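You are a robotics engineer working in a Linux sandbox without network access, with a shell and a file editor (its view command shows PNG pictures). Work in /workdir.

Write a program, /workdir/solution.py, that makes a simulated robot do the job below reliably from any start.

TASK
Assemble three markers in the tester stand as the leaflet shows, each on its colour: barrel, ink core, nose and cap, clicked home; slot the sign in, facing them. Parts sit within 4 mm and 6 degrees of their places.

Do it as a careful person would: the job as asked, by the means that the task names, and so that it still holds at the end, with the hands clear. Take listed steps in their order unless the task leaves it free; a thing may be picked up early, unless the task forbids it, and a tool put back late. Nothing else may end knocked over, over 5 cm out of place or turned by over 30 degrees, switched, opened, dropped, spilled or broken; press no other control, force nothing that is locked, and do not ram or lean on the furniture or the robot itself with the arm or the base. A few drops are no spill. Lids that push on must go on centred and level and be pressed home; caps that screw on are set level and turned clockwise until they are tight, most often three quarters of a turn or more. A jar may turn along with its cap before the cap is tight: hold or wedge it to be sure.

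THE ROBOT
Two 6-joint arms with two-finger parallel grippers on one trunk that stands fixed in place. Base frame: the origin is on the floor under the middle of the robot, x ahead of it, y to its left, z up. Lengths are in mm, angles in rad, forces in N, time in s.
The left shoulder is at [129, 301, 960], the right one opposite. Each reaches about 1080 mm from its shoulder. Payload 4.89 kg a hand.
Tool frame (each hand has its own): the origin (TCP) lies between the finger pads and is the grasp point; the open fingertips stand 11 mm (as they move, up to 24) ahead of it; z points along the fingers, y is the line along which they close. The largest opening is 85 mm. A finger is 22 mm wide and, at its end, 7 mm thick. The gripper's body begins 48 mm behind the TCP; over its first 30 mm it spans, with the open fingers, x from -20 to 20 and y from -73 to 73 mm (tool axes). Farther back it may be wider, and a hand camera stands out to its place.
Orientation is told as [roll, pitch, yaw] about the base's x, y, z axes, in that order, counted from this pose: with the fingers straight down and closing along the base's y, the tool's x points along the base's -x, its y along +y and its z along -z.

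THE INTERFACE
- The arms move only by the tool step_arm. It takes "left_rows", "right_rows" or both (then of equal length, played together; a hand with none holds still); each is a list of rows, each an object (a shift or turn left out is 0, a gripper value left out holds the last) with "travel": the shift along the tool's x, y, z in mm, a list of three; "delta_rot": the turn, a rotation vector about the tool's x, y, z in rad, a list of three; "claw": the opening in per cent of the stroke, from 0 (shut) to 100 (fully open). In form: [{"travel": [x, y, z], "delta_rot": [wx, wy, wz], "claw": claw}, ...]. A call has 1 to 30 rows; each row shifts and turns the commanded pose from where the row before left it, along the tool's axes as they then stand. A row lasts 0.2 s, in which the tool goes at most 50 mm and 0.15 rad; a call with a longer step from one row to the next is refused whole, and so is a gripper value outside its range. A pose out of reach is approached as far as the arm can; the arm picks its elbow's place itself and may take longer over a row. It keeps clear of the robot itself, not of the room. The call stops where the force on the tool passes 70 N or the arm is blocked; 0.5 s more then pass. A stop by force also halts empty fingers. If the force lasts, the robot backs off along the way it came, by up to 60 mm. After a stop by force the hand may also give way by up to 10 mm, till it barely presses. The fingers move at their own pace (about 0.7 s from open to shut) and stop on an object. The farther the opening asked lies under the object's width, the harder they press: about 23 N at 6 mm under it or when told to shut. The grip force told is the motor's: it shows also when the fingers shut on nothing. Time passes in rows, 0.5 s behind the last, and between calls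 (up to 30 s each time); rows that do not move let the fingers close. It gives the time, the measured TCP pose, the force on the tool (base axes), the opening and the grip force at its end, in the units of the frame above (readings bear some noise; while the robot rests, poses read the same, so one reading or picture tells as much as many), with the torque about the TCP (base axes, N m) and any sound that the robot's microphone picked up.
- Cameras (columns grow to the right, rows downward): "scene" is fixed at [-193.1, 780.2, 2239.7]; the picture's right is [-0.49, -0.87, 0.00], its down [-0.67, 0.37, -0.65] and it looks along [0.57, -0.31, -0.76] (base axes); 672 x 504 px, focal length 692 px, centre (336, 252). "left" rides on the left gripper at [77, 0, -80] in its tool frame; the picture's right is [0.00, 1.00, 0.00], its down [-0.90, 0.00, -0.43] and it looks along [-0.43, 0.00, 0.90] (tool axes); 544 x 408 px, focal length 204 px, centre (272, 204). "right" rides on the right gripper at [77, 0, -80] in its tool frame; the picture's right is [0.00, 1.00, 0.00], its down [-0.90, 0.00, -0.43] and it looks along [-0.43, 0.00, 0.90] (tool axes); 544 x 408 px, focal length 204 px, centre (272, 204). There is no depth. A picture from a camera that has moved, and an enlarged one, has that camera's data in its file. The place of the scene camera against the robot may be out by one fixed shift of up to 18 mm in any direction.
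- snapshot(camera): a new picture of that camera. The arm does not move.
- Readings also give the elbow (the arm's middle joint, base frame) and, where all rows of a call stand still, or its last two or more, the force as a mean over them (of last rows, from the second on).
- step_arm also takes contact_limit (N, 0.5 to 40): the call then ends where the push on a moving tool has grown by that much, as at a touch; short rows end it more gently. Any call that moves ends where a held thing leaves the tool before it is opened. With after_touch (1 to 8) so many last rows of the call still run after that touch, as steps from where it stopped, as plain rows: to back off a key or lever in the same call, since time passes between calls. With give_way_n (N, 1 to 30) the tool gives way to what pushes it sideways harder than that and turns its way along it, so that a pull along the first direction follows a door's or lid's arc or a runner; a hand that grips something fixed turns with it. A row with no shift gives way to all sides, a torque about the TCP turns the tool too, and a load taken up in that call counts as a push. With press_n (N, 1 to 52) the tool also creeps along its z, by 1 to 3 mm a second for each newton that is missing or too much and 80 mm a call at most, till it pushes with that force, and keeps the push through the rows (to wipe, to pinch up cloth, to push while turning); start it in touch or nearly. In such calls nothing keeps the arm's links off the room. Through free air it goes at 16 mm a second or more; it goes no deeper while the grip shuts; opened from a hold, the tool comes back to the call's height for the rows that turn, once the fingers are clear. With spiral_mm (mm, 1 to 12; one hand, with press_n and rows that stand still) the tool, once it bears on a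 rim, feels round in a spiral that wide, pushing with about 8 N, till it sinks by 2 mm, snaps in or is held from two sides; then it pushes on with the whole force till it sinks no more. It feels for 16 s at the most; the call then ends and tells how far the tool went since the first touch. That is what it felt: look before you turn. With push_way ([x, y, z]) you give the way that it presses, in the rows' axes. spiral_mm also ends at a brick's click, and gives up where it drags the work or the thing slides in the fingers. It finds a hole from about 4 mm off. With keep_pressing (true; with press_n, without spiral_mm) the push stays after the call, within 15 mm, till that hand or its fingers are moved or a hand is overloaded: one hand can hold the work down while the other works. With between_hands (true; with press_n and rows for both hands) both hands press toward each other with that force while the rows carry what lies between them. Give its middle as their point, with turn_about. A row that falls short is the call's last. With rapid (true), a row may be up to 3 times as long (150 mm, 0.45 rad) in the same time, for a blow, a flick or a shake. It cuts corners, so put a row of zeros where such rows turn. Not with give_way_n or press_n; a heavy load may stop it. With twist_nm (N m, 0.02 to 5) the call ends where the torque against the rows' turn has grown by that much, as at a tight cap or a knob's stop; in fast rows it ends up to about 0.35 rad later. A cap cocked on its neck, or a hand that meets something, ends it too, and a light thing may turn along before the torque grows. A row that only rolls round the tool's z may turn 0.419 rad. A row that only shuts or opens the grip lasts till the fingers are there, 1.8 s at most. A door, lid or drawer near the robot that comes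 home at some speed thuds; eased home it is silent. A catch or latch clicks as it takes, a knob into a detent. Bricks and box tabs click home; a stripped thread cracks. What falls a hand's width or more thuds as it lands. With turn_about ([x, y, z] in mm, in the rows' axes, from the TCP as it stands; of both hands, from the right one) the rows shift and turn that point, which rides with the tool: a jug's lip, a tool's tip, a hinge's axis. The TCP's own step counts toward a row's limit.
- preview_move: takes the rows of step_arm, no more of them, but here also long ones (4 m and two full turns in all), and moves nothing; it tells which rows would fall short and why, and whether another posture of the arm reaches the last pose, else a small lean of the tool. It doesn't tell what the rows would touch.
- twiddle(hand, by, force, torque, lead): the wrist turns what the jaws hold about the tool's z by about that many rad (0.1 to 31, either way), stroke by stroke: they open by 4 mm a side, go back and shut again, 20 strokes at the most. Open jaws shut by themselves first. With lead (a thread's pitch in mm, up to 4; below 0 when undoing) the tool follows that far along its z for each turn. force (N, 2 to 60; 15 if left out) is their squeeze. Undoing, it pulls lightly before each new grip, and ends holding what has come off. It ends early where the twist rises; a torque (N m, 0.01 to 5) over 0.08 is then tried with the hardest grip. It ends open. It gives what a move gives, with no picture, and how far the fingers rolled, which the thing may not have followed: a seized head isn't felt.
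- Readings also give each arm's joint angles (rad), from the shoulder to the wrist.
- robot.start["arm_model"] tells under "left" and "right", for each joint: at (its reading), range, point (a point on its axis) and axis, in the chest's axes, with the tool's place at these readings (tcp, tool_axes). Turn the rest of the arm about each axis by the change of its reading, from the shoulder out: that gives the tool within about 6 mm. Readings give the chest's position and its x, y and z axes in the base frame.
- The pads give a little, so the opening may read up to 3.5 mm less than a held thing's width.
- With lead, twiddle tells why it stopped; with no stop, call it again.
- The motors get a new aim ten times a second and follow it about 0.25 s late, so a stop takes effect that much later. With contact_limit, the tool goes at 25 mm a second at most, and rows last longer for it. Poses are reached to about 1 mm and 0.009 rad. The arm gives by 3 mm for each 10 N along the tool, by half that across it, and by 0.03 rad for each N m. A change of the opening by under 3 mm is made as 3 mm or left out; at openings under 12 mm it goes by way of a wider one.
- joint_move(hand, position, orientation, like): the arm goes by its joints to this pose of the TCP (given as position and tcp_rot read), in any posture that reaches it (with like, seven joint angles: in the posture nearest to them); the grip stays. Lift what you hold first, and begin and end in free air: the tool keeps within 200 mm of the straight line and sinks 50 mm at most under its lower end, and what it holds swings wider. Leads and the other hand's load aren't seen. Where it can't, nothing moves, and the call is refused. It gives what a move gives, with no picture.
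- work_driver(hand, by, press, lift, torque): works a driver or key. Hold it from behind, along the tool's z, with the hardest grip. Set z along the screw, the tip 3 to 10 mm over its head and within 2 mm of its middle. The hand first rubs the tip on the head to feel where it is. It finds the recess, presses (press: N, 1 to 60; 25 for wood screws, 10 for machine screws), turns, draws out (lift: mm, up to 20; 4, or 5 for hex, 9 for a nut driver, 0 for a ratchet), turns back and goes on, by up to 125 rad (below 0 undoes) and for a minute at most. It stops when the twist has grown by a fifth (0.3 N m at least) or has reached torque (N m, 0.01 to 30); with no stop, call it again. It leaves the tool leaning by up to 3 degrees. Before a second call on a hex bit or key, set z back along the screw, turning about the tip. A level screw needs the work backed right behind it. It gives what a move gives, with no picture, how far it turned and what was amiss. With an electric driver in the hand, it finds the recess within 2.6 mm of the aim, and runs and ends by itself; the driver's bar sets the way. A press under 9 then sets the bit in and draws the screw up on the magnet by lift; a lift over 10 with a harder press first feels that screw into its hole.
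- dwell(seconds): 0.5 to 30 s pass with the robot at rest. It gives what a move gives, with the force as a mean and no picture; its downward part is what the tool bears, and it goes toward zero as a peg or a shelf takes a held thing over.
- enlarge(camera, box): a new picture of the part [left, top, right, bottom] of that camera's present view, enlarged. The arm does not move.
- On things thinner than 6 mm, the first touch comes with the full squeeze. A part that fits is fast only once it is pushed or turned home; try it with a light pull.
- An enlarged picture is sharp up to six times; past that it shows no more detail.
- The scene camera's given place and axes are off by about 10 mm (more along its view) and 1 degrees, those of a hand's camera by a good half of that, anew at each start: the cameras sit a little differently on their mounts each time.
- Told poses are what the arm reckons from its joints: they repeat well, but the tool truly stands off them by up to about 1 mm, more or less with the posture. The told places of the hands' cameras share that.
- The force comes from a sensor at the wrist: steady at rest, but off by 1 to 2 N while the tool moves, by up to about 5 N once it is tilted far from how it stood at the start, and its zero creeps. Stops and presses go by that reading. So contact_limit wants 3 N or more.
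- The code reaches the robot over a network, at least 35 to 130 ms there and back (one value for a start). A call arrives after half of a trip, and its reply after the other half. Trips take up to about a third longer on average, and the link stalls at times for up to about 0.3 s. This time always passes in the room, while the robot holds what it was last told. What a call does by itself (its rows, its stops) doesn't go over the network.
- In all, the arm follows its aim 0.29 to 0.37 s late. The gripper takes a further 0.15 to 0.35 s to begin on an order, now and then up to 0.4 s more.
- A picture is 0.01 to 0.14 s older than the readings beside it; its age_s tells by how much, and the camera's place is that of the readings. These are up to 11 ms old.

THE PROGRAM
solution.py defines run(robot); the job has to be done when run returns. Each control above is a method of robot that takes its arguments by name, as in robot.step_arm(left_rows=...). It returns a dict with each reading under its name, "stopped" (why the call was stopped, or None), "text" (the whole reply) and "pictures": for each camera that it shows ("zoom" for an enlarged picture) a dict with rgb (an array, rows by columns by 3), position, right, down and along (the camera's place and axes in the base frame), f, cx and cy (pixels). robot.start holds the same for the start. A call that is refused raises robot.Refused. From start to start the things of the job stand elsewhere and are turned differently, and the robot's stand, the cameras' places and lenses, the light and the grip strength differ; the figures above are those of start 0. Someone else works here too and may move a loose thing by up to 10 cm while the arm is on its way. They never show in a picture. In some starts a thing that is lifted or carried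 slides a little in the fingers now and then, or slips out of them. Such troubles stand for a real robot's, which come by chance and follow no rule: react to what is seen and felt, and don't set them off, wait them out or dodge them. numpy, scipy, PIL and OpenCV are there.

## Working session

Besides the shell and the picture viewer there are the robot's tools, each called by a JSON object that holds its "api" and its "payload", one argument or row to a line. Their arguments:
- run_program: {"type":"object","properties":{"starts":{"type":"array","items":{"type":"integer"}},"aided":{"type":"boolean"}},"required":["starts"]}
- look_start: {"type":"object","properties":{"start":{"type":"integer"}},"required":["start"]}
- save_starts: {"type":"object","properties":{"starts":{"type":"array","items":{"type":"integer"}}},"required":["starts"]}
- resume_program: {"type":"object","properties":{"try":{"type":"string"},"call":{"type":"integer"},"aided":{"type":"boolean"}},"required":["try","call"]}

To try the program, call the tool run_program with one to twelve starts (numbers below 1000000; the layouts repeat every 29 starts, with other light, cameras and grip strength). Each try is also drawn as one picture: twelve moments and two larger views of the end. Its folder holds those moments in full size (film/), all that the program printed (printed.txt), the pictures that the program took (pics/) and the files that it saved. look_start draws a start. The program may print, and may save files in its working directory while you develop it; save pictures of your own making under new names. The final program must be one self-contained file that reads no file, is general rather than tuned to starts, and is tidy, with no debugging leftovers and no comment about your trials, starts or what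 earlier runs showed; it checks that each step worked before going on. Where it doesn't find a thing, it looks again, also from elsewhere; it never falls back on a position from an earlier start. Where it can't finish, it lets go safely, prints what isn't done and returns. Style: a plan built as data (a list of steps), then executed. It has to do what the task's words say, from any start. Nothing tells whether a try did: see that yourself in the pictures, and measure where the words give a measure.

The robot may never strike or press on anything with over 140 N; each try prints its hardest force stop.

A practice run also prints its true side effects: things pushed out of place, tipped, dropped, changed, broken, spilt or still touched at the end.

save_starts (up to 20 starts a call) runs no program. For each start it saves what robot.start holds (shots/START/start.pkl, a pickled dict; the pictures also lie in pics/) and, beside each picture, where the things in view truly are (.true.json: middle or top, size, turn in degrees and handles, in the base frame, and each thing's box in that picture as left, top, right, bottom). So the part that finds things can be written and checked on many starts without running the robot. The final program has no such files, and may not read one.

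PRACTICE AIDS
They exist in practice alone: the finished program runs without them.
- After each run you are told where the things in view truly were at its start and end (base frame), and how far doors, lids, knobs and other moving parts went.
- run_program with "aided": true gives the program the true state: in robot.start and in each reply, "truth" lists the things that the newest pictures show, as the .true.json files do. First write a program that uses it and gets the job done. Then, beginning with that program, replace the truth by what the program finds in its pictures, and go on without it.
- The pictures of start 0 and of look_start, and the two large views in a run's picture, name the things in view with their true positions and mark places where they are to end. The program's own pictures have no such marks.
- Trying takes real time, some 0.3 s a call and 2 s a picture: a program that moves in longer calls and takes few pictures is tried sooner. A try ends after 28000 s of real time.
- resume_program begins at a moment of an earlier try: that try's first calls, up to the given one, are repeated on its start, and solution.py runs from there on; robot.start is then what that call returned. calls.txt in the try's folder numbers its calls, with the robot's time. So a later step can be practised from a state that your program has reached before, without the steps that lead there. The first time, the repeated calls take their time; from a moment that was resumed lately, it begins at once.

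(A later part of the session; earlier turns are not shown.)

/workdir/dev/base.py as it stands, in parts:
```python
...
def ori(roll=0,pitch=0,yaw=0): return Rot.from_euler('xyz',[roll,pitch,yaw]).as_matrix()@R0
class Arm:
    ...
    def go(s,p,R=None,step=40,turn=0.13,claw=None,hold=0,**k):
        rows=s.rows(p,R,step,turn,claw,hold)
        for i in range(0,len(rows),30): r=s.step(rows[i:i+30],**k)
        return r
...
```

{"api": "run_program", "payload": {
  "starts": [0]
}}

```text
start 0: the program ran to its end; ended at 100 s after 93 calls; force stops 0; side effects: none; picture: runs/005_start0/film.png
truly, at the start (base frame, mm): red marker barrel middle [820.0, 500.0, 796.0], turned -90.0 degrees; red ink core middle [745.0, 580.0, 800.0], turned -90.0 degrees; green marker barrel middle [670.0, 500.0, 796.0], turned -90.0 degrees; green ink core middle [820.0, 580.0, 800.0], turned -90.0 degrees; blue marker barrel middle [745.0, 500.0, 796.0], turned -90.0 degrees; blue ink core middle [670.0, 580.0, 800.0], turned -90.0 degrees; tester sign middle [896.0, 527.0, 844.0], turned -90.0 degrees; red marker nose middle [820.0, 100.0, 783.0], turned -90.0 degrees; red jumbo cap middle [670.0, 20.0, 782.0], turned -90.0 degrees; green marker nose middle [745.0, 100.0, 783.0], turned -90.0 degrees; green jumbo cap middle [820.0, 20.0, 782.0], turned -90.0 degrees; blue marker nose middle [670.0, 100.0, 783.0], turned -90.0 degrees; blue jumbo cap middle [745.0, 20.0, 782.0], turned -90.0 degrees
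truly, at the end (base frame, mm): red marker barrel middle [820.0, 500.0, 796.0], turned -90.0 degrees; red ink core middle [745.0, 580.0, 800.0], turned -90.0 degrees; green marker barrel middle [670.0, 500.0, 796.0], turned -90.0 degrees; green ink core middle [820.0, 580.0, 800.0], turned -90.0 degrees; blue marker barrel middle [745.0, 500.0, 796.0], turned -90.0 degrees; blue ink core middle [670.0, 580.0, 800.0], turned -90.0 degrees; tester sign middle [896.0, 527.0, 844.0], turned -90.0 degrees; red marker nose middle [820.0, 100.0, 783.0], turned -90.0 degrees; red jumbo cap middle [670.0, 20.0, 782.0], turned -90.0 degrees; green marker nose middle [745.0, 100.0, 783.0], turned -90.0 degrees; green jumbo cap middle [820.0, 20.0, 782.0], turned -90.0 degrees; blue marker nose middle [670.0, 100.0, 783.0], turned -90.0 degrees; blue jumbo cap middle [745.0, 20.0, 782.0], turned -90.0 degrees; tester stand middle [863.0, 300.0, 771.0], turned -90.0 degrees; marker kit board middle [785.0, 300.0, 757.0], turned -90.0 degrees
4] [-0.005, -0.005, -0.002] F [0.2 0.4 0.1] M [-0.08, 0.05, 0.01] w 85.0 0.0 stop None [] 0.4s
left t 65.2 p [799.3 449.3 930.3] [0.0, 0.002, 0.007] F [ 0.8  0.5 -0.7] M [-0.08, 0.11, 0.03] w 85.0 0.0 stop None [] 0.6s
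left t 68.2 p [799.5 150.9 930.1] [0.002, 0.0, 0.0] F [ 1.   0.8 -0.7] M [-0.12, 0.15, -0.01] w 85.0 0.0 stop None [] 0.7s
left t 70.6 p [900.5 299.1 929.6] [0.002, 0.0, -0.002] F [ 0.4 -0.3 -0.7] M [0.04, 0.04, 0.0] w 85.0 0.0 stop None [] 0.5s
left t 73.0 p [719.9 300.4 930.3] [0.002, 0.0, -0.002] F [ 0.7  0.1 -0.2] M [0.0, 0.08, 0.0] w 85.0 0.0 stop None [] 0.5s
left t 75.7 p [899.7 149.6 930.1] [-0.007, 0.003, 0.0] F [0.4 0.1 0.1] M [-0.03, 0.05, 0.02] w 85.0 0.1 stop None [] 0.6s
left t 78.5 p [599.9 400.2 950.5] [0.0, -0.002, 0.0] F [0.9 0.2 0. ] M [-0.01, 0.1, 0.01] w 85.0 0.0 stop None [] 0.7s
left t 81.0 p [599.8 499.5 950.7] [0.016, -1.122, -0.016] F [-1.2  0.7  0. ] M [-0.02, -0.21, -0.18] w 85.0 0.2 stop None [] 0.6s
left t 82.1 p [590.5 499.9 900.1] [-0.014, -1.127, 0.01] F [-1.1  0.2 -0.1] M [0.03, -0.18, -0.13] w 85.0 0.0 stop None [] 0.4s
left t 83.8 p [609.8 500.7 844.3] [0.003, -1.129, 0.004] F [-1.1  0.8  0.2] M [-0.02, -0.13, -0.19] w 85.0 0.0 stop None [] 0.5s
left t 84.9 p [590.  499.9 899.8] [0.003, -1.121, -0.005] F [ 0.   0.7 -0.6] M [-0.02, -0.21, -0.2] w 85.0 0.1 stop None [] 0.3s
left t 86.2 p [589.8 579.9 900.8] [-0.004, -1.121, 0.0] F [-0.9  0.3  0. ] M [0.01, -0.16, -0.13] w 85.0 0.2 stop None [] 0.4s
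left t 87.9 p [610.9 580.  844. ] [0.002, -1.129, 0.003] F [-1.   0.6 -0.2] M [0.0, -0.19, -0.18] w 85.0 0.1 stop None [] 0.5s
left t 89.1 p [589.2 579.9 900.4] [0.002, -1.129, -0.004] F [-1.   0.5 -0.7] M [0.03, -0.28, -0.15] w 85.0 0.1 stop None [] 0.3s
left t 92.3 p [590.8  99.7 900.3] [-0.005, -1.121, 0.007] F [-0.9  1.  -0.6] M [-0.02, -0.22, -0.22] w 85.0 0.1 stop None [] 0.8s
left t 94.2 p [610.5 100.4 817.9] [0.011, -1.122, -0.009] F [-1.   1.  -0.1] M [-0.03, -0.2, -0.22] w 85.0 0.0 stop None [] 0.8s
left t 95.6 p [589.2 100.8 899.3] [0.002, -1.129, 0.0] F [-1.   0.7 -1.3] M [0.02, -0.31, -0.19] w 85.0 0.0 stop None [] 0.4s
left t 97.0 p [589.7  19.5 900.8] [-0.012, -1.124, 0.007] F [-1.2  0.4 -0.2] M [0.02, -0.19, -0.17] w 85.0 0.0 stop None [] 0.4s
left t 98.8 p [609.7  20.7 818.3] [0.005, -1.126, -0.01] F [-0.7  0.1 -0.2] M [0.01, -0.17, -0.11] w 85.0 0.1 stop None [] 0.5s
left t 100.2 p [590.   19.6 899.2] [0.005, -1.126, -0.002] F [-0.8  1.1 -0.2] M [-0.03, -0.17, -0.24] w 85.0 0.0 stop None [] 0.5s
```

```bash
cd /workdir; d=$(ls -d runs/* | tail -1); cat $d/printed.txt | cut -c1-110 | head -48; ls $d
```

```text
right t 2.9 p [ 448.5 -450.1 1099.7] [0.005, -0.002, 0.0] F [0.4 0.6 0.1] M [-0.08, 0.07, 0.04] w 85.0 0.0 sto
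left t 5.6 p [779.7 298.9 950.7] [0.002, 0.004, 0.002] F [ 0.6  0.5 -0.1] M [-0.08, 0.06, 0.0] w 85.0 0.1 stop
dwell [779.8, 299.2, 950.3] [0.0, 0.0, 0.002]
dwell [779.8, 299.2, 950.3] [0.0, 0.0, 0.002]
dwell [779.8, 299.2, 950.3] [0.0, 0.0, 0.002]
0.2 left t 9.8 p [779.8 299.2 950.3] [0.0, 0.0, 0.002] F [ 0.5  0.4 -0.5] M [-0.06, 0.06, 0.01] w 85.0 0.1 sto
0.2 left t 10.9 p [779.8 299.2 950.3] [0.0, 0.0, 0.002] F [ 0.5  0.6 -0.6] M [-0.07, 0.06, -0.01] w 85.0 0.0 s
0.2 left t 12.0 p [779.  299.8 950.1] [0.0, 0.0, 0.002] F [ 0.5  0.5 -0.5] M [-0.08, 0.08, 0.01] w 85.0 0.0 st
0.2 left t 13.1 p [779.  299.8 950.1] [0.0, 0.0, 0.002] F [ 0.5  0.8 -0.6] M [-0.12, 0.08, 0.01] w 85.0 0.0 st
0.5 left t 14.2 p [779.  299.8 950.1] [0.0, 0.0, 0.002] F [ 0.5  0.7 -0.7] M [-0.1, 0.08, 0.01] w 85.0 0.1 sto
0.5 left t 15.3 p [777.5 299.1 950.2] [0.0, 0.0, 0.002] F [ 0.8  0.2 -0.5] M [-0.04, 0.11, 0.02] w 85.0 0.0 st
0.5 left t 16.3 p [777.5 299.2 950.2] [0.0, 0.0, 0.002] F [ 0.5  0.3 -0.5] M [-0.05, 0.07, 0.01] w 85.0 0.1 st
-0.5 left t 17.4 p [777.5 299.2 950.2] [0.0, 0.0, 0.002] F [ 0.5  0.2 -0.5] M [-0.05, 0.07, 0.02] w 85.0 0.0 s
-0.5 left t 18.5 p [779.  299.6 950.3] [0.0, 0.0, 0.002] F [ 0.7  0.3 -0.1] M [-0.06, 0.09, 0.01] w 85.0 0.0 s
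-0.5 left t 19.6 p [779.  299.6 950.3] [0.0, 0.0, 0.002] F [ 0.8  0.  -0.2] M [0.0, 0.11, 0.01] w 85.0 0.1 sto
1 left t 20.7 p [777.6 299.  950.3] [0.0, 0.0, 0.002] F [0.7 0.2 0.1] M [-0.02, 0.1, -0.01] w 85.0 0.0 stop No
1 left t 21.8 p [777.6 299.1 950.3] [0.0, 0.0, 0.002] F [0.8 0.2 0. ] M [-0.02, 0.11, 0.0] w 85.0 0.0 stop Non
-1 left t 22.8 p [777.6 299.1 950.3] [0.0, 0.0, 0.002] F [ 0.9  0.3 -0.1] M [-0.05, 0.13, -0.02] w 85.0 0.0 st
-1 left t 23.9 p [778.9 299.6 950.3] [0.0, 0.0, 0.002] F [0.4 0.3 0. ] M [-0.04, 0.05, 0.01] w 85.0 0.0 stop N
0 left t 25.0 p [778.9 299.5 950.2] [0.0, 0.0, 0.002] F [0.5 0.4 0.1] M [-0.05, 0.07, 0.01] w 85.0 0.2 stop No
0 left t 26.1 p [778.9 299.5 950.2] [0.0, 0.0, 0.002] F [0.4 0.2 0.1] M [-0.02, 0.05, 0.01] w 85.0 0.0 stop No
0.3 left t 27.2 p [778.9 299.5 950.2] [0.0, 0.0, 0.002] F [0.4 0.4 0.1] M [-0.04, 0.04, 0.02] w 85.0 0.1 stop 
0.3 left t 28.3 p [778.9 299.5 950.2] [0.0, 0.0, 0.002] F [0.4 0.4 0. ] M [-0.05, 0.05, 0.0] w 85.0 0.0 stop N
0.3 left t 29.3 p [779.6 300.4 950.1] [0.0, 0.0, 0.002] F [ 0.3 -0.1 -0.2] M [0.01, 0.04, 0.0] w 85.0 0.1 stop
-0.3 left t 30.4 p [779.6 300.4 950.1] [0.0, 0.0, 0.002] F [ 0.   0.1 -0.1] M [-0.02, 0.0, -0.01] w 85.0 0.1 s
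-0.3 left t 31.5 p [779.2 299.7 950.3] [0.0, 0.0, 0.002] F [-0.1  0.5 -0.3] M [-0.06, 0.0, 0.0] w 85.0 0.1 sto
-0.3 left t 32.6 p [779.2 299.7 950.3] [0.0, 0.0, 0.002] F [ 0.2  0.4 -0.4] M [-0.06, 0.03, -0.01] w 85.0 0.0 
left t 34.5 p [839.8 299.5 884. ] [0.0, 0.0, 0.002] F [1.1 0.  0. ] M [0.0, 0.15, 0.02] w 85.0 0.0 stop None [
left t 36.5 p [792.8 300.7 983.9] [0.0, 0.002, -0.007] F [ 0.4  0.6 -0.5] M [-0.1, 0.05, -0.01] w 85.0 0.1 sto
left t 39.3 p [842.1 296.3 884.5] [-0.005, 0.0, 0.801] F [1.  0.6 0. ] M [-0.11, 0.13, 0.01] w 85.0 0.1 stop N
left t 42.0 p [844.7 295.  884.5] [0.002, 0.0, 1.503] F [0.7 0.1 0.2] M [-0.04, 0.12, 0.03] w 85.0 0.2 stop No
left t 47.0 p [842.  303.3 884.4] [0.002, 0.004, -0.805] F [ 0.5 -0.3 -0.6] M [0.04, 0.06, 0.01] w 85.0 0.0 st
left t 49.6 p [844.2 305.3 884.4] [0.0, 0.003, -1.498] F [0.4 0.8 0.2] M [-0.12, 0.04, -0.01] w 85.0 0.2 stop 
left t 53.5 p [808.7 300.2 877.6] [-0.004, -0.354, 0.002] F [0.6 0.8 0.4] M [-0.1, 0.05, -0.07] w 85.0 0.1 sto
left t 56.1 p [867.2 300.  881.3] [0.002, 0.302, 0.002] F [ 0.9 -0.1  0. ] M [0.0, 0.14, 0.01] w 85.0 0.1 stop
left t 58.3 p [841.  273.3 880.8] [0.297, 0.002, -0.003] F [ 0.5  0.3 -0.9] M [0.0, 0.07, 0.01] w 85.0 0.1 sto
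left t 60.7 p [839.5 326.4 880.6] [-0.295, 0.0, 0.0] F [0.8 0.6 0.7] M [-0.04, 0.1, -0.02] w 85.0 0.1 stop Non
left t 62.7 p [857.7 300.2 848.4] [-0.005, -0.005, -0.002] F [0.2 0.4 0.1] M [-0.08, 0.05, 0.01] w 85.0 0.0 st
left t 65.2 p [799.3 449.3 930.3] [0.0, 0.002, 0.007] F [ 0.8  0.5 -0.7] M [-0.08, 0.11, 0.03] w 85.0 0.0 stop
left t 68.2 p [799.5 150.9 930.1] [0.002, 0.0, 0.0] F [ 1.   0.8 -0.7] M [-0.12, 0.15, -0.01] w 85.0 0.0 stop 
left t 70.6 p [900.5 299.1 929.6] [0.002, 0.0, -0.002] F [ 0.4 -0.3 -0.7] M [0.04, 0.04, 0.0] w 85.0 0.0 stop 
left t 73.0 p [719.9 300.4 930.3] [0.002, 0.0, -0.002] F [ 0.7  0.1 -0.2] M [0.0, 0.08, 0.0] w 85.0 0.0 stop N
left t 75.7 p [899.7 149.6 930.1] [-0.007, 0.003, 0.0] F [0.4 0.1 0.1] M [-0.03, 0.05, 0.02] w 85.0 0.1 stop N
left t 78.5 p [599.9 400.2 950.5] [0.0, -0.002, 0.0] F [0.9 0.2 0. ] M [-0.01, 0.1, 0.01] w 85.0 0.0 stop None
left t 81.0 p [599.8 499.5 950.7] [0.016, -1.122, -0.016] F [-1.2  0.7  0. ] M [-0.02, -0.21, -0.18] w 85.0 0.
left t 82.1 p [590.5 499.9 900.1] [-0.014, -1.127, 0.01] F [-1.1  0.2 -0.1] M [0.03, -0.18, -0.13] w 85.0 0.0 
left t 83.8 p [609.8 500.7 844.3] [0.003, -1.129, 0.004] F [-1.1  0.8  0.2] M [-0.02, -0.13, -0.19] w 85.0 0.0
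left t 84.9 p [590.  499.9 899.8] [0.003, -1.121, -0.005] F [ 0.   0.7 -0.6] M [-0.02, -0.21, -0.2] w 85.0 0.1
cal.pkl
calls.txt
film
film.png
pics
printed.txt
side.pkl
solution.py
```

```bash
cd /workdir; d=runs/005_start0; python3 - <<'EOF'
import pickle, numpy as np
from PIL import Image
d='runs/005_start0'
side=pickle.load(open(d+'/side.pkl','rb'))
im=Image.new('RGB',(544*2*2,408*2*2))
for i,(r,p) in enumerate(side):
    a=np.clip(p['rgb']*1.6,0,255).astype('uint8')
    im.paste(Image.fromarray(a).resize((1088,816),Image.LANCZOS),(1088*(i%2),816*(i//2)))
im.resize((1632,1224),Image.LANCZOS).save('v/a.png')
cal=pickle.load(open(d+'/cal.pkl','rb'))
im=Image.new('RGB',(272*6,204*3))
for i,(r,p,z) in enumerate(cal):
    im.paste(Image.fromarray(z['rgb']).resize((272,204)),(272*(i%6),204*(i//6)))
    print(r['left_joint angles'], z['f'])
im.save('v/b.png')
EOF
```

```text
[-0.017, 0.808, 0.0, 1.096, 1.902, 1.571, -0.016] 388.7
[-0.021, 0.62, 0.0, 1.157, 1.775, 1.571, -0.028] 613.0
[-0.014, 0.812, 0.0, 1.089, 1.902, 1.567, 0.787] 388.7
[-0.012, 0.822, 0.0, 1.066, 1.887, 1.571, 1.491] 388.7
[-0.021, 0.812, 0.0, 1.086, 1.897, 1.574, -0.826] 388.7
[-0.024, 0.817, 0.0, 1.077, 1.894, 1.574, -1.522] 388.7
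[-0.023, 0.635, 0.0, 1.567, 2.557, 1.56, -0.019] 388.7
[-0.016, 1.162, 0.0, 0.375, 1.236, 1.576, -0.014] 388.7
[0.106, 0.873, 0.0, 1.002, 1.843, 1.866, 0.106] 388.7
[-0.143, 0.792, 0.0, 1.148, 1.897, 1.279, -0.15] 388.7
[-0.019, 0.881, 0.0, 1.056, 1.943, 1.566, -0.021] 306.5
[-0.222, 0.649, 0.0, 1.25, 1.897, 1.571, -0.215] 408.7
[0.178, 0.768, 0.0, 1.045, 1.812, 1.573, 0.178] 408.7
[-0.016, 0.96, 0.0, 0.695, 1.653, 1.573, -0.016] 408.7
[-0.021, 0.492, 0.0, 1.506, 1.997, 1.573, -0.023] 408.7
[0.157, 1.11, 0.0, 0.401, 1.51, 1.564, 0.155] 408.7
```

View /workdir/v/a.png

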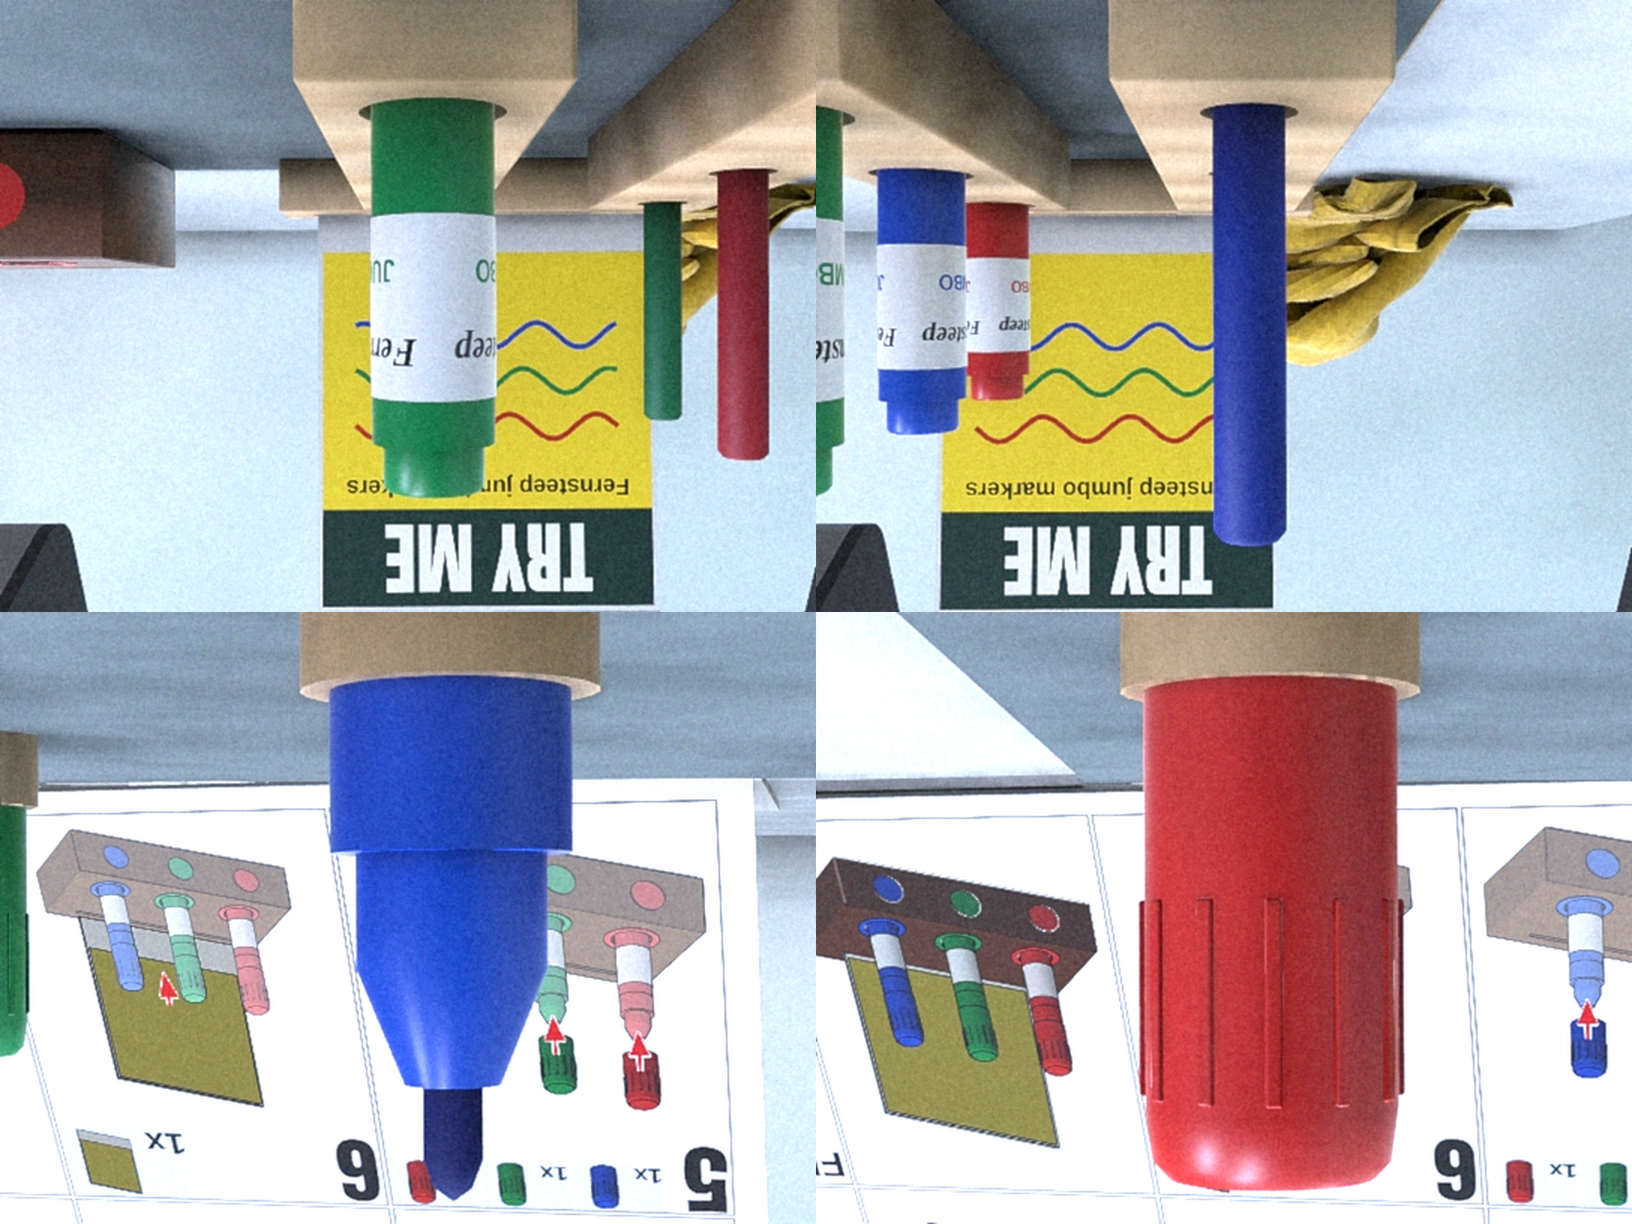

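View /workdir/v/b.png

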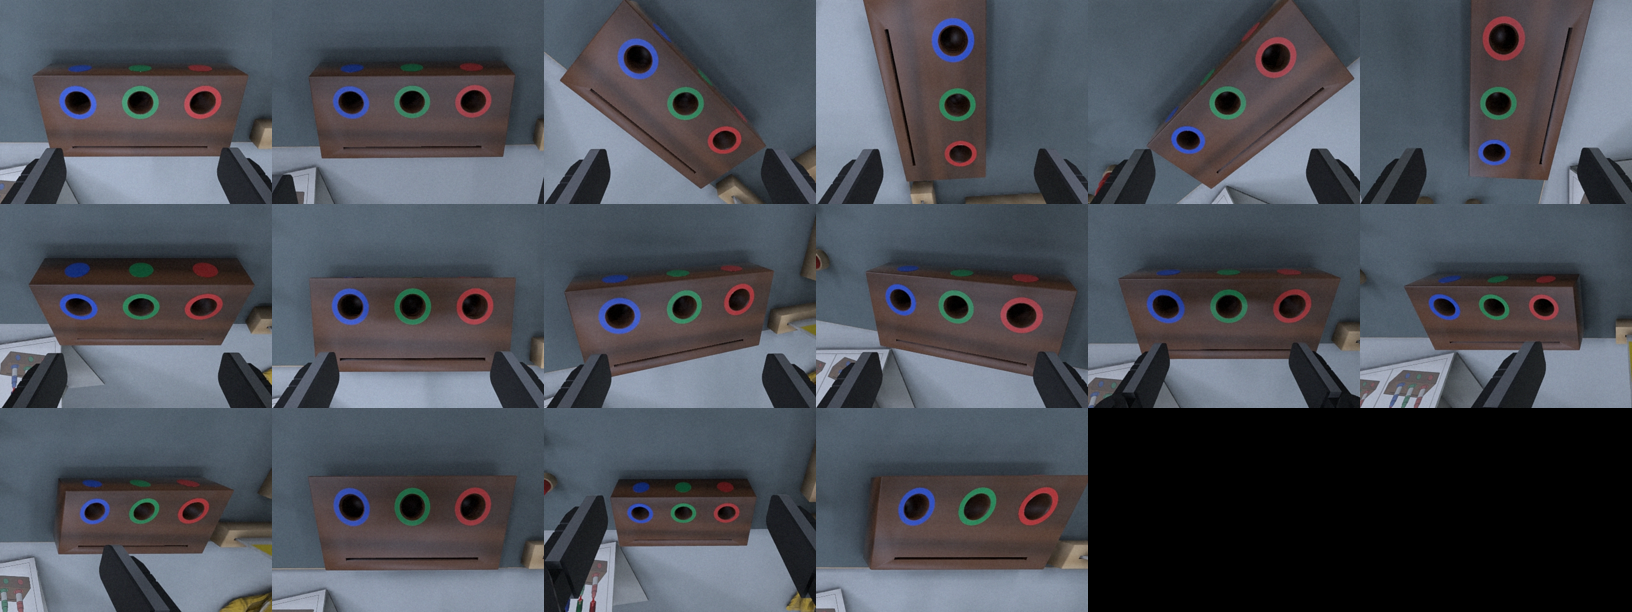

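```bash
cd /workdir; cat > dev/cal1.py <<'EOF'
import pickle, numpy as np, cv2, sys
from scipy.optimize import least_squares
from scipy.spatial.transform import Rotation as Rot
from scipy.ndimage import map_coordinates, gaussian_filter
np.set_printoptions(precision=2, suppress=True, linewidth=160)
cal=pickle.load(open(sys.argv[1],'rb'))
def score(rgb,c):
    a=gaussian_filter(rgb.astype(np.float32),(0.8,0.8,0))
    o=[i for i in range(3) if i!=c]
    return a[...,c]-np.maximum(a[...,o[0]],a[...,o[1]]) if c!=1 else a[...,1]-a[...,0]
def ring(pic,c):
    s=score(pic['rgb'],c)
    m=(s>[38,22,35][c]).astype(np.uint8)
    cs,h=cv2.findContours(m,cv2.RETR_CCOMP,cv2.CHAIN_APPROX_NONE)
    best=None
    for i,k in enumerate(cs):
        if h[0][i][3]>=0 and cv2.contourArea(k)>100:
            if best is None or cv2.contourArea(k)>cv2.contourArea(cs[best]): best=i
    if best is None: return None
    out=[]
    for k in (cs[h[0][best][3]],cs[best]):
        (x,y),(a,b),t=cv2.fitEllipse(k); t=np.radians(t)
        ph=np.linspace(0,2*np.pi,60,endpoint=False)
        M=np.array([[np.cos(t),-np.sin(t)],[np.sin(t),np.cos(t)]])
        P=np.c_[a/2*np.cos(ph),b/2*np.sin(ph)]@M.T+[x,y]
        N=np.c_[b*np.cos(ph),a*np.sin(ph)]@M.T; N/=np.linalg.norm(N,axis=1)[:,None]
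        ts=np.arange(-3.5,3.51,0.25)
        Q=P[:,None]+ts[None,:,None]*N[:,None]
        v=map_coordinates(s,[Q[...,1],Q[...,0]],order=1)
        g=np.abs(np.gradient(v,axis=1))**3
        out.append(P+N*((g*ts).sum(1)/g.sum(1))[:,None]+0.5)
    return out
obs=[]
for i,(r,p,z) in enumerate(cal):
    for c in range(3):
        e=ring(z,c)
        if e is None: print('miss',i,c); continue
        obs.append((i,c,z,e))
def rays(pic,uv,x):
    C=np.c_[pic['right'],pic['down'],pic['along']]
    n=np.c_[(uv[:,0]-pic['cx'])/pic['f'],(uv[:,1]-pic['cy'])/pic['f']]*(1+x[6])
    n=n*(1+x[7]*(n**2).sum(1))[:,None]
    return pic['position']+C@x[:3],np.c_[n,np.ones(len(n))]@(C@Rot.from_rotvec(x[3:6]).as_matrix()).T
def res(x,use,fix):
    x=x.copy(); x[fix]=0
    out=[]
    for i,c,pic,e in obs:
        if i not in use: continue
        for j in range(2):
            o,d=rays(pic,e[j],x); P=o+d*((x[14]-o[2])/d[:,2])[:,None]
            out.append(np.linalg.norm(P[:,:2]-x[8+2*c:10+2*c],axis=1)-x[15+j])
    return np.concatenate(out+[x[fix]])
x0=np.r_[np.zeros(8),845,355,845,300,845,245,793,16,11]
for use,fix in [(range(16),[]),(range(16),[7]),(range(16),[6,7]),(range(11),[6,7]),([0,1,3,5,6,8,9],[6,7]),([0,1,3,5,6],[6,7])]:
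    s=least_squares(res,x0,args=(use,fix),loss='soft_l1',f_scale=0.2,x_scale='jac'); x=s.x
    print(list(use),fix,'rms %.3f'%np.sqrt((s.fun**2).mean()),'\n  t',x[:3],'deg',np.degrees(x[3:6]),'f,k %.4f %.4f'%tuple(x[6:8]),x[8:])
    if len(use)==16 and len(fix)==2: xs=x.copy()
x=xs; x[6:8]=0
for i,c,pic,e in obs:
    o,d=rays(pic,e[0],x); P=(o+d*((x[14]-o[2])/d[:,2])[:,None])[:,:2]
    A=np.linalg.lstsq(np.c_[2*P,np.ones(len(P))],(P**2).sum(1),rcond=None)[0]
    print(i if c==0 else '',A[:2]-x[8+2*c:10+2*c],'%.2f'%np.sqrt(A[2]+A[:2]@A[:2]),end='\n' if c==2 else ' ')
np.save('dev/x_cal.npy',x)
EOF
python3 dev/cal1.py runs/005_start0/cal.pkl
```

```text
[0, 1, 2, 3, 4, 5, 6, 7, 8, 9, 10, 11, 12, 13, 14, 15] [] rms 11.339 
  t [-3.69 -1.76  8.87] deg [-0.14  0.16  0.16] f,k 0.0027 -0.0009 [844.97 358.14 845.01 242.48 845.02 242.21 791.71  17.15  12.07]
[0, 1, 2, 3, 4, 5, 6, 7, 8, 9, 10, 11, 12, 13, 14, 15] [7] rms 11.338 
  t [-3.66 -1.8   8.77] deg [-0.15  0.15  0.15] f,k 0.0017 71.7171 [844.97 358.13 845.01 242.48 845.02 242.21 791.7   17.15  12.08]
[0, 1, 2, 3, 4, 5, 6, 7, 8, 9, 10, 11, 12, 13, 14, 15] [6, 7] rms 11.338 
  t [-3.66 -1.83  8.42] deg [-0.16  0.15  0.15] f,k 54.4194 4.1804 [844.98 358.14 845.02 242.46 845.03 242.2  791.69  17.15  12.08]
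[0, 1, 2, 3, 4, 5, 6, 7, 8, 9, 10] [6, 7] rms 6.129 
  t [ -6.08   1.41 139.02] deg [ 0.84  5.84 -4.62] f,k 1297.6670 -800.2992 [844.47 316.24 847.64 284.87 847.8  283.78 791.85   5.09   3.67]
[0, 1, 3, 5, 6, 8, 9] [6, 7] rms 1.224 
  t [  0.4    0.33 190.59] deg [23.44 -2.88 -0.98] f,k -76471902858368.0469 237517919351005.2500 [839.38 348.52 844.58 250.91 844.6  250.98 791.63  49.18  49.18]
[0, 1, 3, 5, 6] [6, 7] rms 1.445 
  t [  0.63   5.44 180.02] deg [22.17 -1.58  5.78] f,k 346856339812746.0000 735793666369204.7500 [847.35 349.16 841.47 250.92 841.5  250.93 802.83  49.3   49.3 ]
0 [0.04 0.03] 17.11  [-0.   -0.25] 16.92  [ 0.06 -0.02] 17.24
1 [0.15 0.21] 17.08  [ 0.12 -0.09] 16.92  [0.16 0.17] 17.23
2 [-0.33 -0.18] 17.11  [-0.31 -0.26] 16.90  [-0.28  0.03] 17.16
3 [-0.13  0.12] 17.13  [-0.04 -0.01] 16.93  [-0.04  0.29] 17.20
4 [-0.01 -0.19] 17.08  [-0.03 57.51] 17.02  [ 0.05 -0.19] 17.31
5 [-0.02 -0.16] 17.05  [-0.02 57.58] 17.01  [ 0.08 -0.14] 17.31
6 [0.05 0.06] 17.19  [-0.04 -0.25] 16.93  [ 0.14 -0.04] 17.34
7 [-0.15 -0.34] 17.06  [-0.16 -0.4 ] 16.89  [-0.14 -0.11] 17.18
8 [ 0.04 -0.04] 17.15  [ 0.02 -0.28] 16.92  [ 0.07 -0.01] 17.20
9 [ 0.15 -0.07] 17.10  [ 0.09 57.56] 17.04  [ 0.13 -0.22] 17.32
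10 [ 0.03 -0.13] 17.10  [ 0.03 -0.32] 16.91  [ 0.07 -0.06] 17.25
11 [0.09 0.1 ] 17.11  [-0.07  0.  ] 16.85  [0.13 0.12] 17.38
12 [-0.15 -0.08] 17.21  [-0.31 -0.48] 16.87  [-0.12 -0.15] 17.34
13 [-0.04  0.11] 17.09  [-0.04 -0.11] 16.90  [0.01 0.14] 17.22
14 [-0.15 -0.08] 17.18  [-0.76 -0.23] 16.53  [-0.21 -0.02] 17.40
15 [0.11 0.23] 17.18  [ 0.13 -0.22] 16.96  [0.15 0.06] 17.27
```

```bash
cd /workdir; sed -i 's/else a\[...,1\]-a\[...,0\]/else a[...,1]-(a[...,0]+a[...,2])\/2/; s/\[38,22,35\]/[38,15,35]/' dev/cal1.py; python3 dev/cal1.py runs/005_start0/cal.pkl
```

```text
[0, 1, 2, 3, 4, 5, 6, 7, 8, 9, 10, 11, 12, 13, 14, 15] [] rms 0.174 
  t [-3.62 -1.87  8.55] deg [-0.16  0.13  0.15] f,k 0.0025 -0.0008 [844.87 358.09 844.89 300.08 844.91 242.12 791.87  17.15  12.04]
[0, 1, 2, 3, 4, 5, 6, 7, 8, 9, 10, 11, 12, 13, 14, 15] [7] rms 0.175 
  t [-3.59 -1.91  8.52] deg [-0.17  0.12  0.15] f,k 0.0019 317.1278 [844.87 358.09 844.89 300.08 844.92 242.13 791.86  17.14  12.04]
[0, 1, 2, 3, 4, 5, 6, 7, 8, 9, 10, 11, 12, 13, 14, 15] [6, 7] rms 0.175 
  t [-3.59 -1.95  8.13] deg [-0.19  0.12  0.15] f,k -52.9796 194.0115 [844.87 358.1  844.9  300.08 844.92 242.11 791.85  17.15  12.04]
[0, 1, 2, 3, 4, 5, 6, 7, 8, 9, 10] [6, 7] rms 0.156 
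  t [-3.35 -1.74  8.14] deg [-0.12  0.04  0.34] f,k -195.8823 -319.2586 [845.1  358.08 844.91 300.08 844.71 242.13 791.88  17.13  12.06]
[0, 1, 3, 5, 6, 8, 9] [6, 7] rms 0.136 
  t [-3.31 -1.88  8.39] deg [-0.14  0.05  0.32] f,k -649.5718 -278.9451 [845.12 358.13 844.94 300.15 844.77 242.22 791.73  17.13  12.05]
[0, 1, 3, 5, 6] [6, 7] rms 0.128 
  t [-3.42 -1.96  8.35] deg [-0.14  0.07  0.24] f,k -48.7846 246.7041 [845.02 358.19 844.95 300.17 844.87 242.18 791.56  17.14  12.06]
0 [0.01 0.05] 17.12  [-0.01  0.03] 17.05  [ 0.04 -0.02] 17.25
1 [0.17 0.16] 17.09  [0.14 0.17] 17.05  [0.19 0.12] 17.24
2 [-0.28 -0.23] 17.12  [-0.28 -0.11] 17.02  [-0.25 -0.03] 17.18
3 [0.01 0.07] 17.14  [0.04 0.17] 17.04  [0.08 0.21] 17.20
4 [-0.03 -0.06] 17.08  [-0.03 -0.05] 17.05  [ 0.04 -0.1 ] 17.32
5 [0.05 0.03] 17.06  [0.06 0.09] 17.05  [0.12 0.02] 17.32
6 [-0.09  0.05] 17.19  [-0.09  0.06] 17.10  [ 0.02 -0.01] 17.35
7 [-0.12 -0.31] 17.06  [-0.13 -0.17] 17.01  [-0.1  -0.11] 17.20
8 [ 0.01 -0.09] 17.15  [-0.01 -0.07] 17.04  [ 0.04 -0.04] 17.21
9 [0.12 0.  ] 17.11  [ 0.09 -0.05] 17.07  [ 0.12 -0.17] 17.34
10 [-0.02 -0.09] 17.11  [-0.02 -0.03] 17.05  [ 0.03 -0.03] 17.26
11 [0.11 0.01] 17.13  [0.08 0.01] 17.08  [ 0.16 -0.08] 17.40
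12 [-0.16 -0.14] 17.21  [-0.21 -0.13] 17.07  [-0.12 -0.12] 17.34
13 [-0.07  0.1 ] 17.10  [-0.09  0.16] 17.02  [-0.04  0.15] 17.22
14 [-0.09 -0.11] 17.19  [-0.2  -0.07] 17.08  [-0.12 -0.07] 17.42
15 [0.11 0.15] 17.17  [0.09 0.12] 17.07  [0.13 0.1 ] 17.27
```

```bash
cd /workdir; cat > dev/ortho.py <<'EOF'
import pickle, numpy as np, cv2
from scipy.spatial.transform import Rotation as Rot
def fixcam(pic,x):
    C=np.c_[pic['right'],pic['down'],pic['along']]; q=dict(pic)
    q['position']=pic['position']+C@x[:3]; C=C@Rot.from_rotvec(x[3:6]).as_matrix()
    q['right'],q['down'],q['along']=C.T; return q
def proj(pic,P):
    d=np.asarray(P,float)-pic['position']; z=d@pic['along']
    return np.stack([pic['cx']+pic['f']*(d@pic['right'])/z,pic['cy']+pic['f']*(d@pic['down'])/z],-1)
def ortho(pic,o,a,b,ra,rb,s,grid=5,gain=1.5):
    u=np.arange(ra[0],ra[1],1/s); v=np.arange(rb[1],rb[0],-1/s)
    P=np.array(o,float)+u[None,:,None]*np.array(a)+v[:,None,None]*np.array(b)
    uv=(proj(pic,P)-0.5).astype(np.float32)
    im=cv2.remap(np.clip(pic['rgb']*gain,0,255).astype('uint8'),uv[...,0],uv[...,1],cv2.INTER_CUBIC)
    ov=im.copy()
    for g in range(int(np.ceil(ra[0]/grid))*grid,int(ra[1]),grid):
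        c=int(round((g-ra[0])*s)); ov[:,c]=(255,255,0); cv2.putText(ov,str(g),(c,10),0,0.35,(255,255,255))
    for g in range(int(np.ceil(rb[0]/grid))*grid,int(rb[1]),grid):
        c=min(int(round((rb[1]-g)*s)),len(v)-1); ov[c,:]=(255,255,0); cv2.putText(ov,str(g),(0,c),0,0.35,(255,255,255))
    return cv2.addWeighted(im,0.45,ov,0.55,0)
if __name__=='__main__':
    x=np.load('dev/x_cal.npy'); d='runs/005_start0'
    side=pickle.load(open(d+'/side.pkl','rb'))
    ims=[]
    for (r,p),y,zr,s in zip(side,[500,580,100,20],[(765,855),(765,855),(758,808),(758,808)],[10,10,18,18]):
        ims.append(ortho(fixcam(p,x),[670,y,0],[0,1,0],[0,0,1],(-15,15),zr,s)[:900])
    cv2.imwrite('v/a.png',np.hstack(ims)[...,::-1])
    cal=pickle.load(open(d+'/cal.pkl','rb'))
    cv2.imwrite('v/b.png',ortho(fixcam(cal[7][2],x),[845,300,x[14]],[0,-1,0],[1,0,0],(-105,105),(-35,75),7,gain=2)[...,::-1])
EOF
python3 dev/ortho.py
```

```text
(no output)
```

View /workdir/v/a.png

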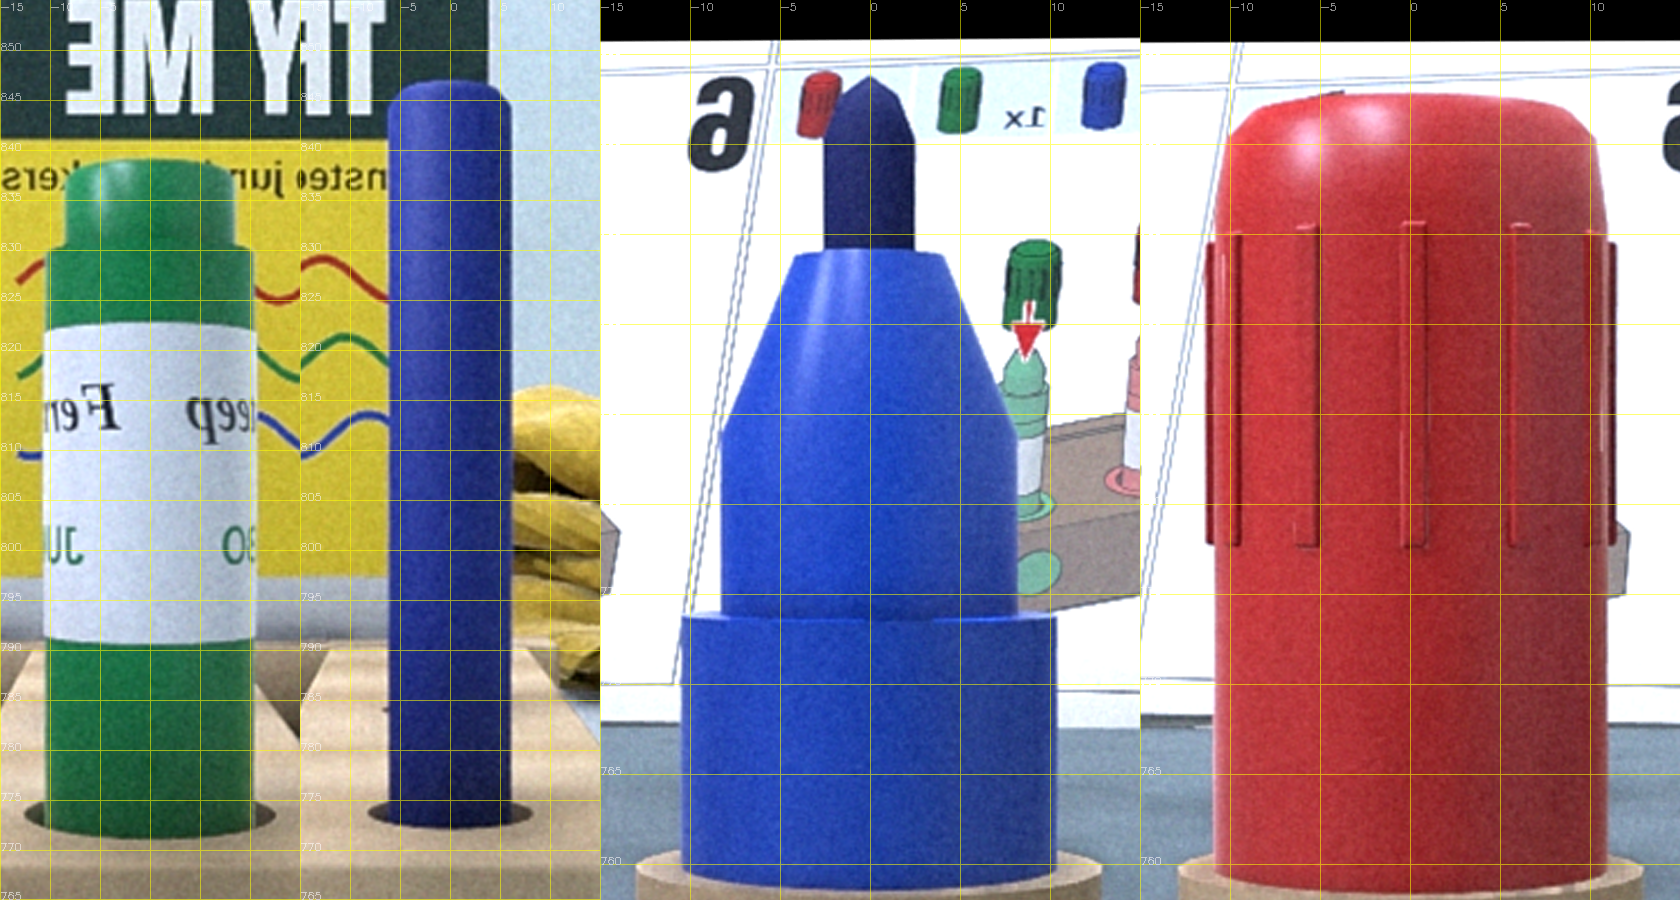

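View /workdir/v/b.png

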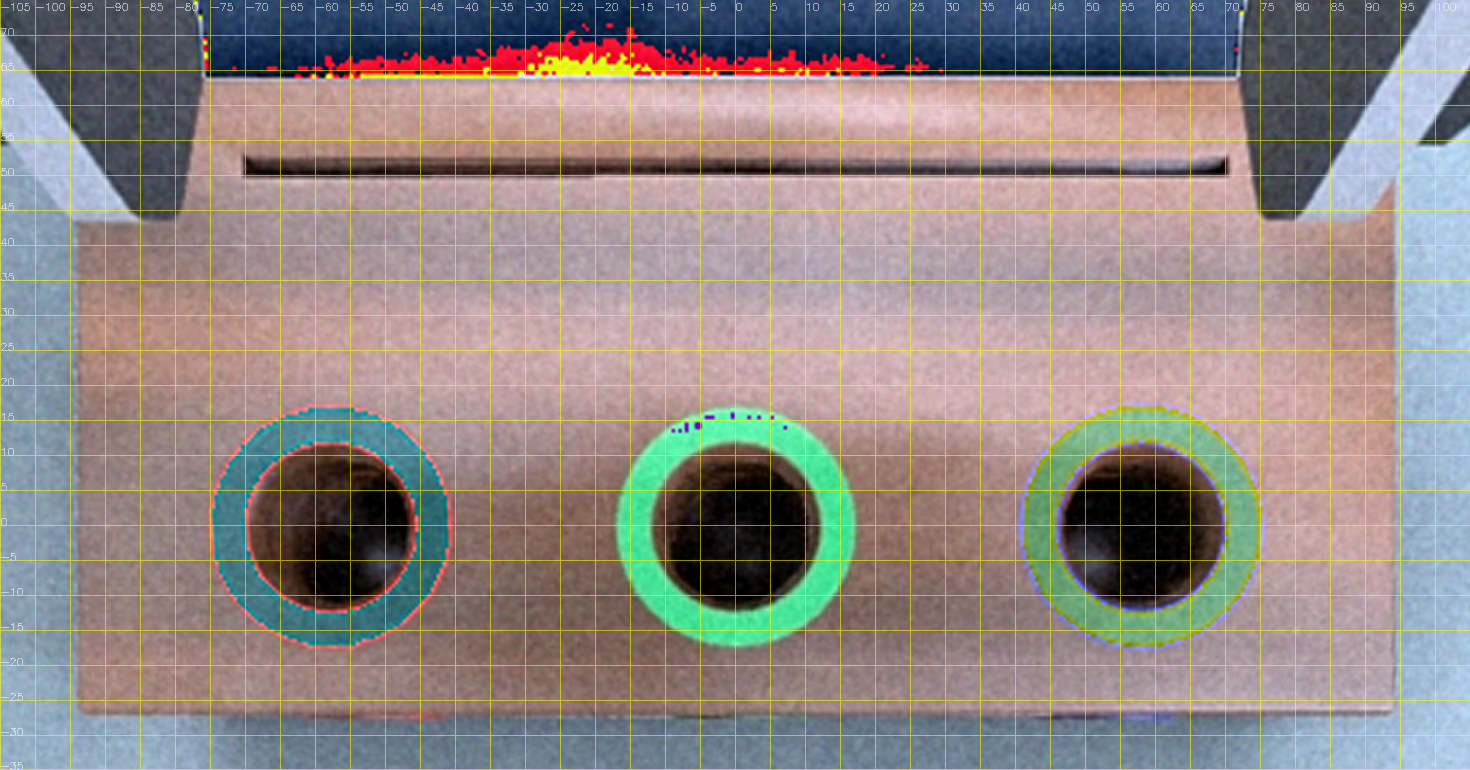

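```bash
cd /workdir; python3 - <<'EOF'
import pickle, numpy as np
exec(open('dev/base.py').read())
cal=pickle.load(open('runs/005_start0/cal.pkl','rb'))
for r,p,z in cal[:8]:
    R=ori(*r['left_tcp_rot']); C=np.c_[p['right'],p['down'],p['along']]
    print(R.T@(p['position']-r['left_position']), (R.T@C).round(4).tolist()[0], (R.T@C).round(4).tolist()[1])
EOF
cat > dev/e3.py <<'EOF'
def run(robot):
    L=Arm(robot,'left')
    L.go([845,300,900],ori(),hold=3)
    log=[]
    for d in [[0.25,0,0]]*24+[[0,0.25,0]]*24+[[-0.25,0,0]]*12:
        r=robot.step_arm(left_rows=[{'travel':d},{'travel':[0,0,0]},{'travel':[0,0,0]}])
        log.append((d,r['left_position'],r['left_tcp_rot'],r['left_joint angles']))
    pickle.dump(log,open('log.pkl','wb'))
EOF
cat dev/base.py dev/e3.py > solution.py
```

```text
[ 76.1   -0.05 -78.5 ] [-0.0011, -0.9023, -0.4312] [1.0, -0.0008, -0.001]
[ 76.16  -0.03 -78.25] [-0.0006, -0.9018, -0.4322] [1.0, -0.0003, -0.001]
[ 76.94  -0.46 -78.4 ] [-0.0003, -0.9026, -0.4307] [1.0, 0.0004, -0.0016]
[ 77.11  -0.77 -78.5 ] [-0.0005, -0.9032, -0.429] [1.0, 0.0, -0.0012]
[ 76.2   0.3 -78.4] [0.0002, -0.9019, -0.432] [1.0, 0.0002, -0.0001]
[ 76.65   1.16 -78.47] [-0.0005, -0.9025, -0.4306] [1.0, -0.0009, 0.001]
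[ 76.67  -0.21 -78.12] [-0.0005, -0.9025, -0.4308] [1.0, -0.0, -0.0011]
[ 75.69  -0.35 -78.54] [-0.0007, -0.9023, -0.4312] [1.0, -0.0003, -0.001]
```

{"api": "run_program", "payload": {
  "starts": [3],
  "aided": true
}}

```text
start 3: the program ran to its end; ended at 78 s after 61 calls; force stops 0; side effects: none; picture: runs/006_start3/film.png
truly, at the start (base frame, mm): red marker barrel middle [820.0, 500.0, 796.0], turned -90.0 degrees; red ink core middle [745.0, 580.0, 800.0], turned -90.0 degrees; green marker barrel middle [670.0, 500.0, 796.0], turned -90.0 degrees; green ink core middle [820.0, 580.0, 800.0], turned -90.0 degrees; blue marker barrel middle [745.0, 500.0, 796.0], turned -90.0 degrees; blue ink core middle [670.0, 580.0, 800.0], turned -90.0 degrees; tester sign middle [896.0, 527.0, 844.0], turned -90.0 degrees; red marker nose middle [820.0, 100.0, 783.0], turned -90.0 degrees; red jumbo cap middle [670.0, 20.0, 782.0], turned -90.0 degrees; green marker nose middle [745.0, 100.0, 783.0], turned -90.0 degrees; green jumbo cap middle [820.0, 20.0, 782.0], turned -90.0 degrees; blue marker nose middle [670.0, 100.0, 783.0], turned -90.0 degrees; blue jumbo cap middle [745.0, 20.0, 782.0], turned -90.0 degrees
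truly, at the end (base frame, mm): red marker barrel middle [820.0, 500.0, 796.0], turned -90.0 degrees; red ink core middle [745.0, 580.0, 800.0], turned -90.0 degrees; green marker barrel middle [670.0, 500.0, 796.0], turned -90.0 degrees; green ink core middle [820.0, 580.0, 800.0], turned -90.0 degrees; blue marker barrel middle [745.0, 500.0, 796.0], turned -90.0 degrees; blue ink core middle [670.0, 580.0, 800.0], turned -90.0 degrees; tester sign middle [896.0, 527.0, 844.0], turned -90.0 degrees; red marker nose middle [820.0, 100.0, 783.0], turned -90.0 degrees; red jumbo cap middle [670.0, 20.0, 782.0], turned -90.0 degrees; green marker nose middle [745.0, 100.0, 783.0], turned -90.0 degrees; green jumbo cap middle [820.0, 20.0, 782.0], turned -90.0 degrees; blue marker nose middle [670.0, 100.0, 783.0], turned -90.0 degrees; blue jumbo cap middle [745.0, 20.0, 782.0], turned -90.0 degrees; tester stand middle [863.0, 300.0, 771.0], turned -90.0 degrees; marker kit board middle [785.0, 300.0, 757.0], turned -90.0 degrees; leaflet middle [1095.0, 26.0, 873.0], turned -81.0 degrees
left t 3.6 p [845.5 300.  899.7] [0.0, 0.0, 0.0] F [-0.3  0.3 -0.1] M [-0.02, -0.03, 0.01] w 85.0 0.0 stop None [] 1.0s
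```

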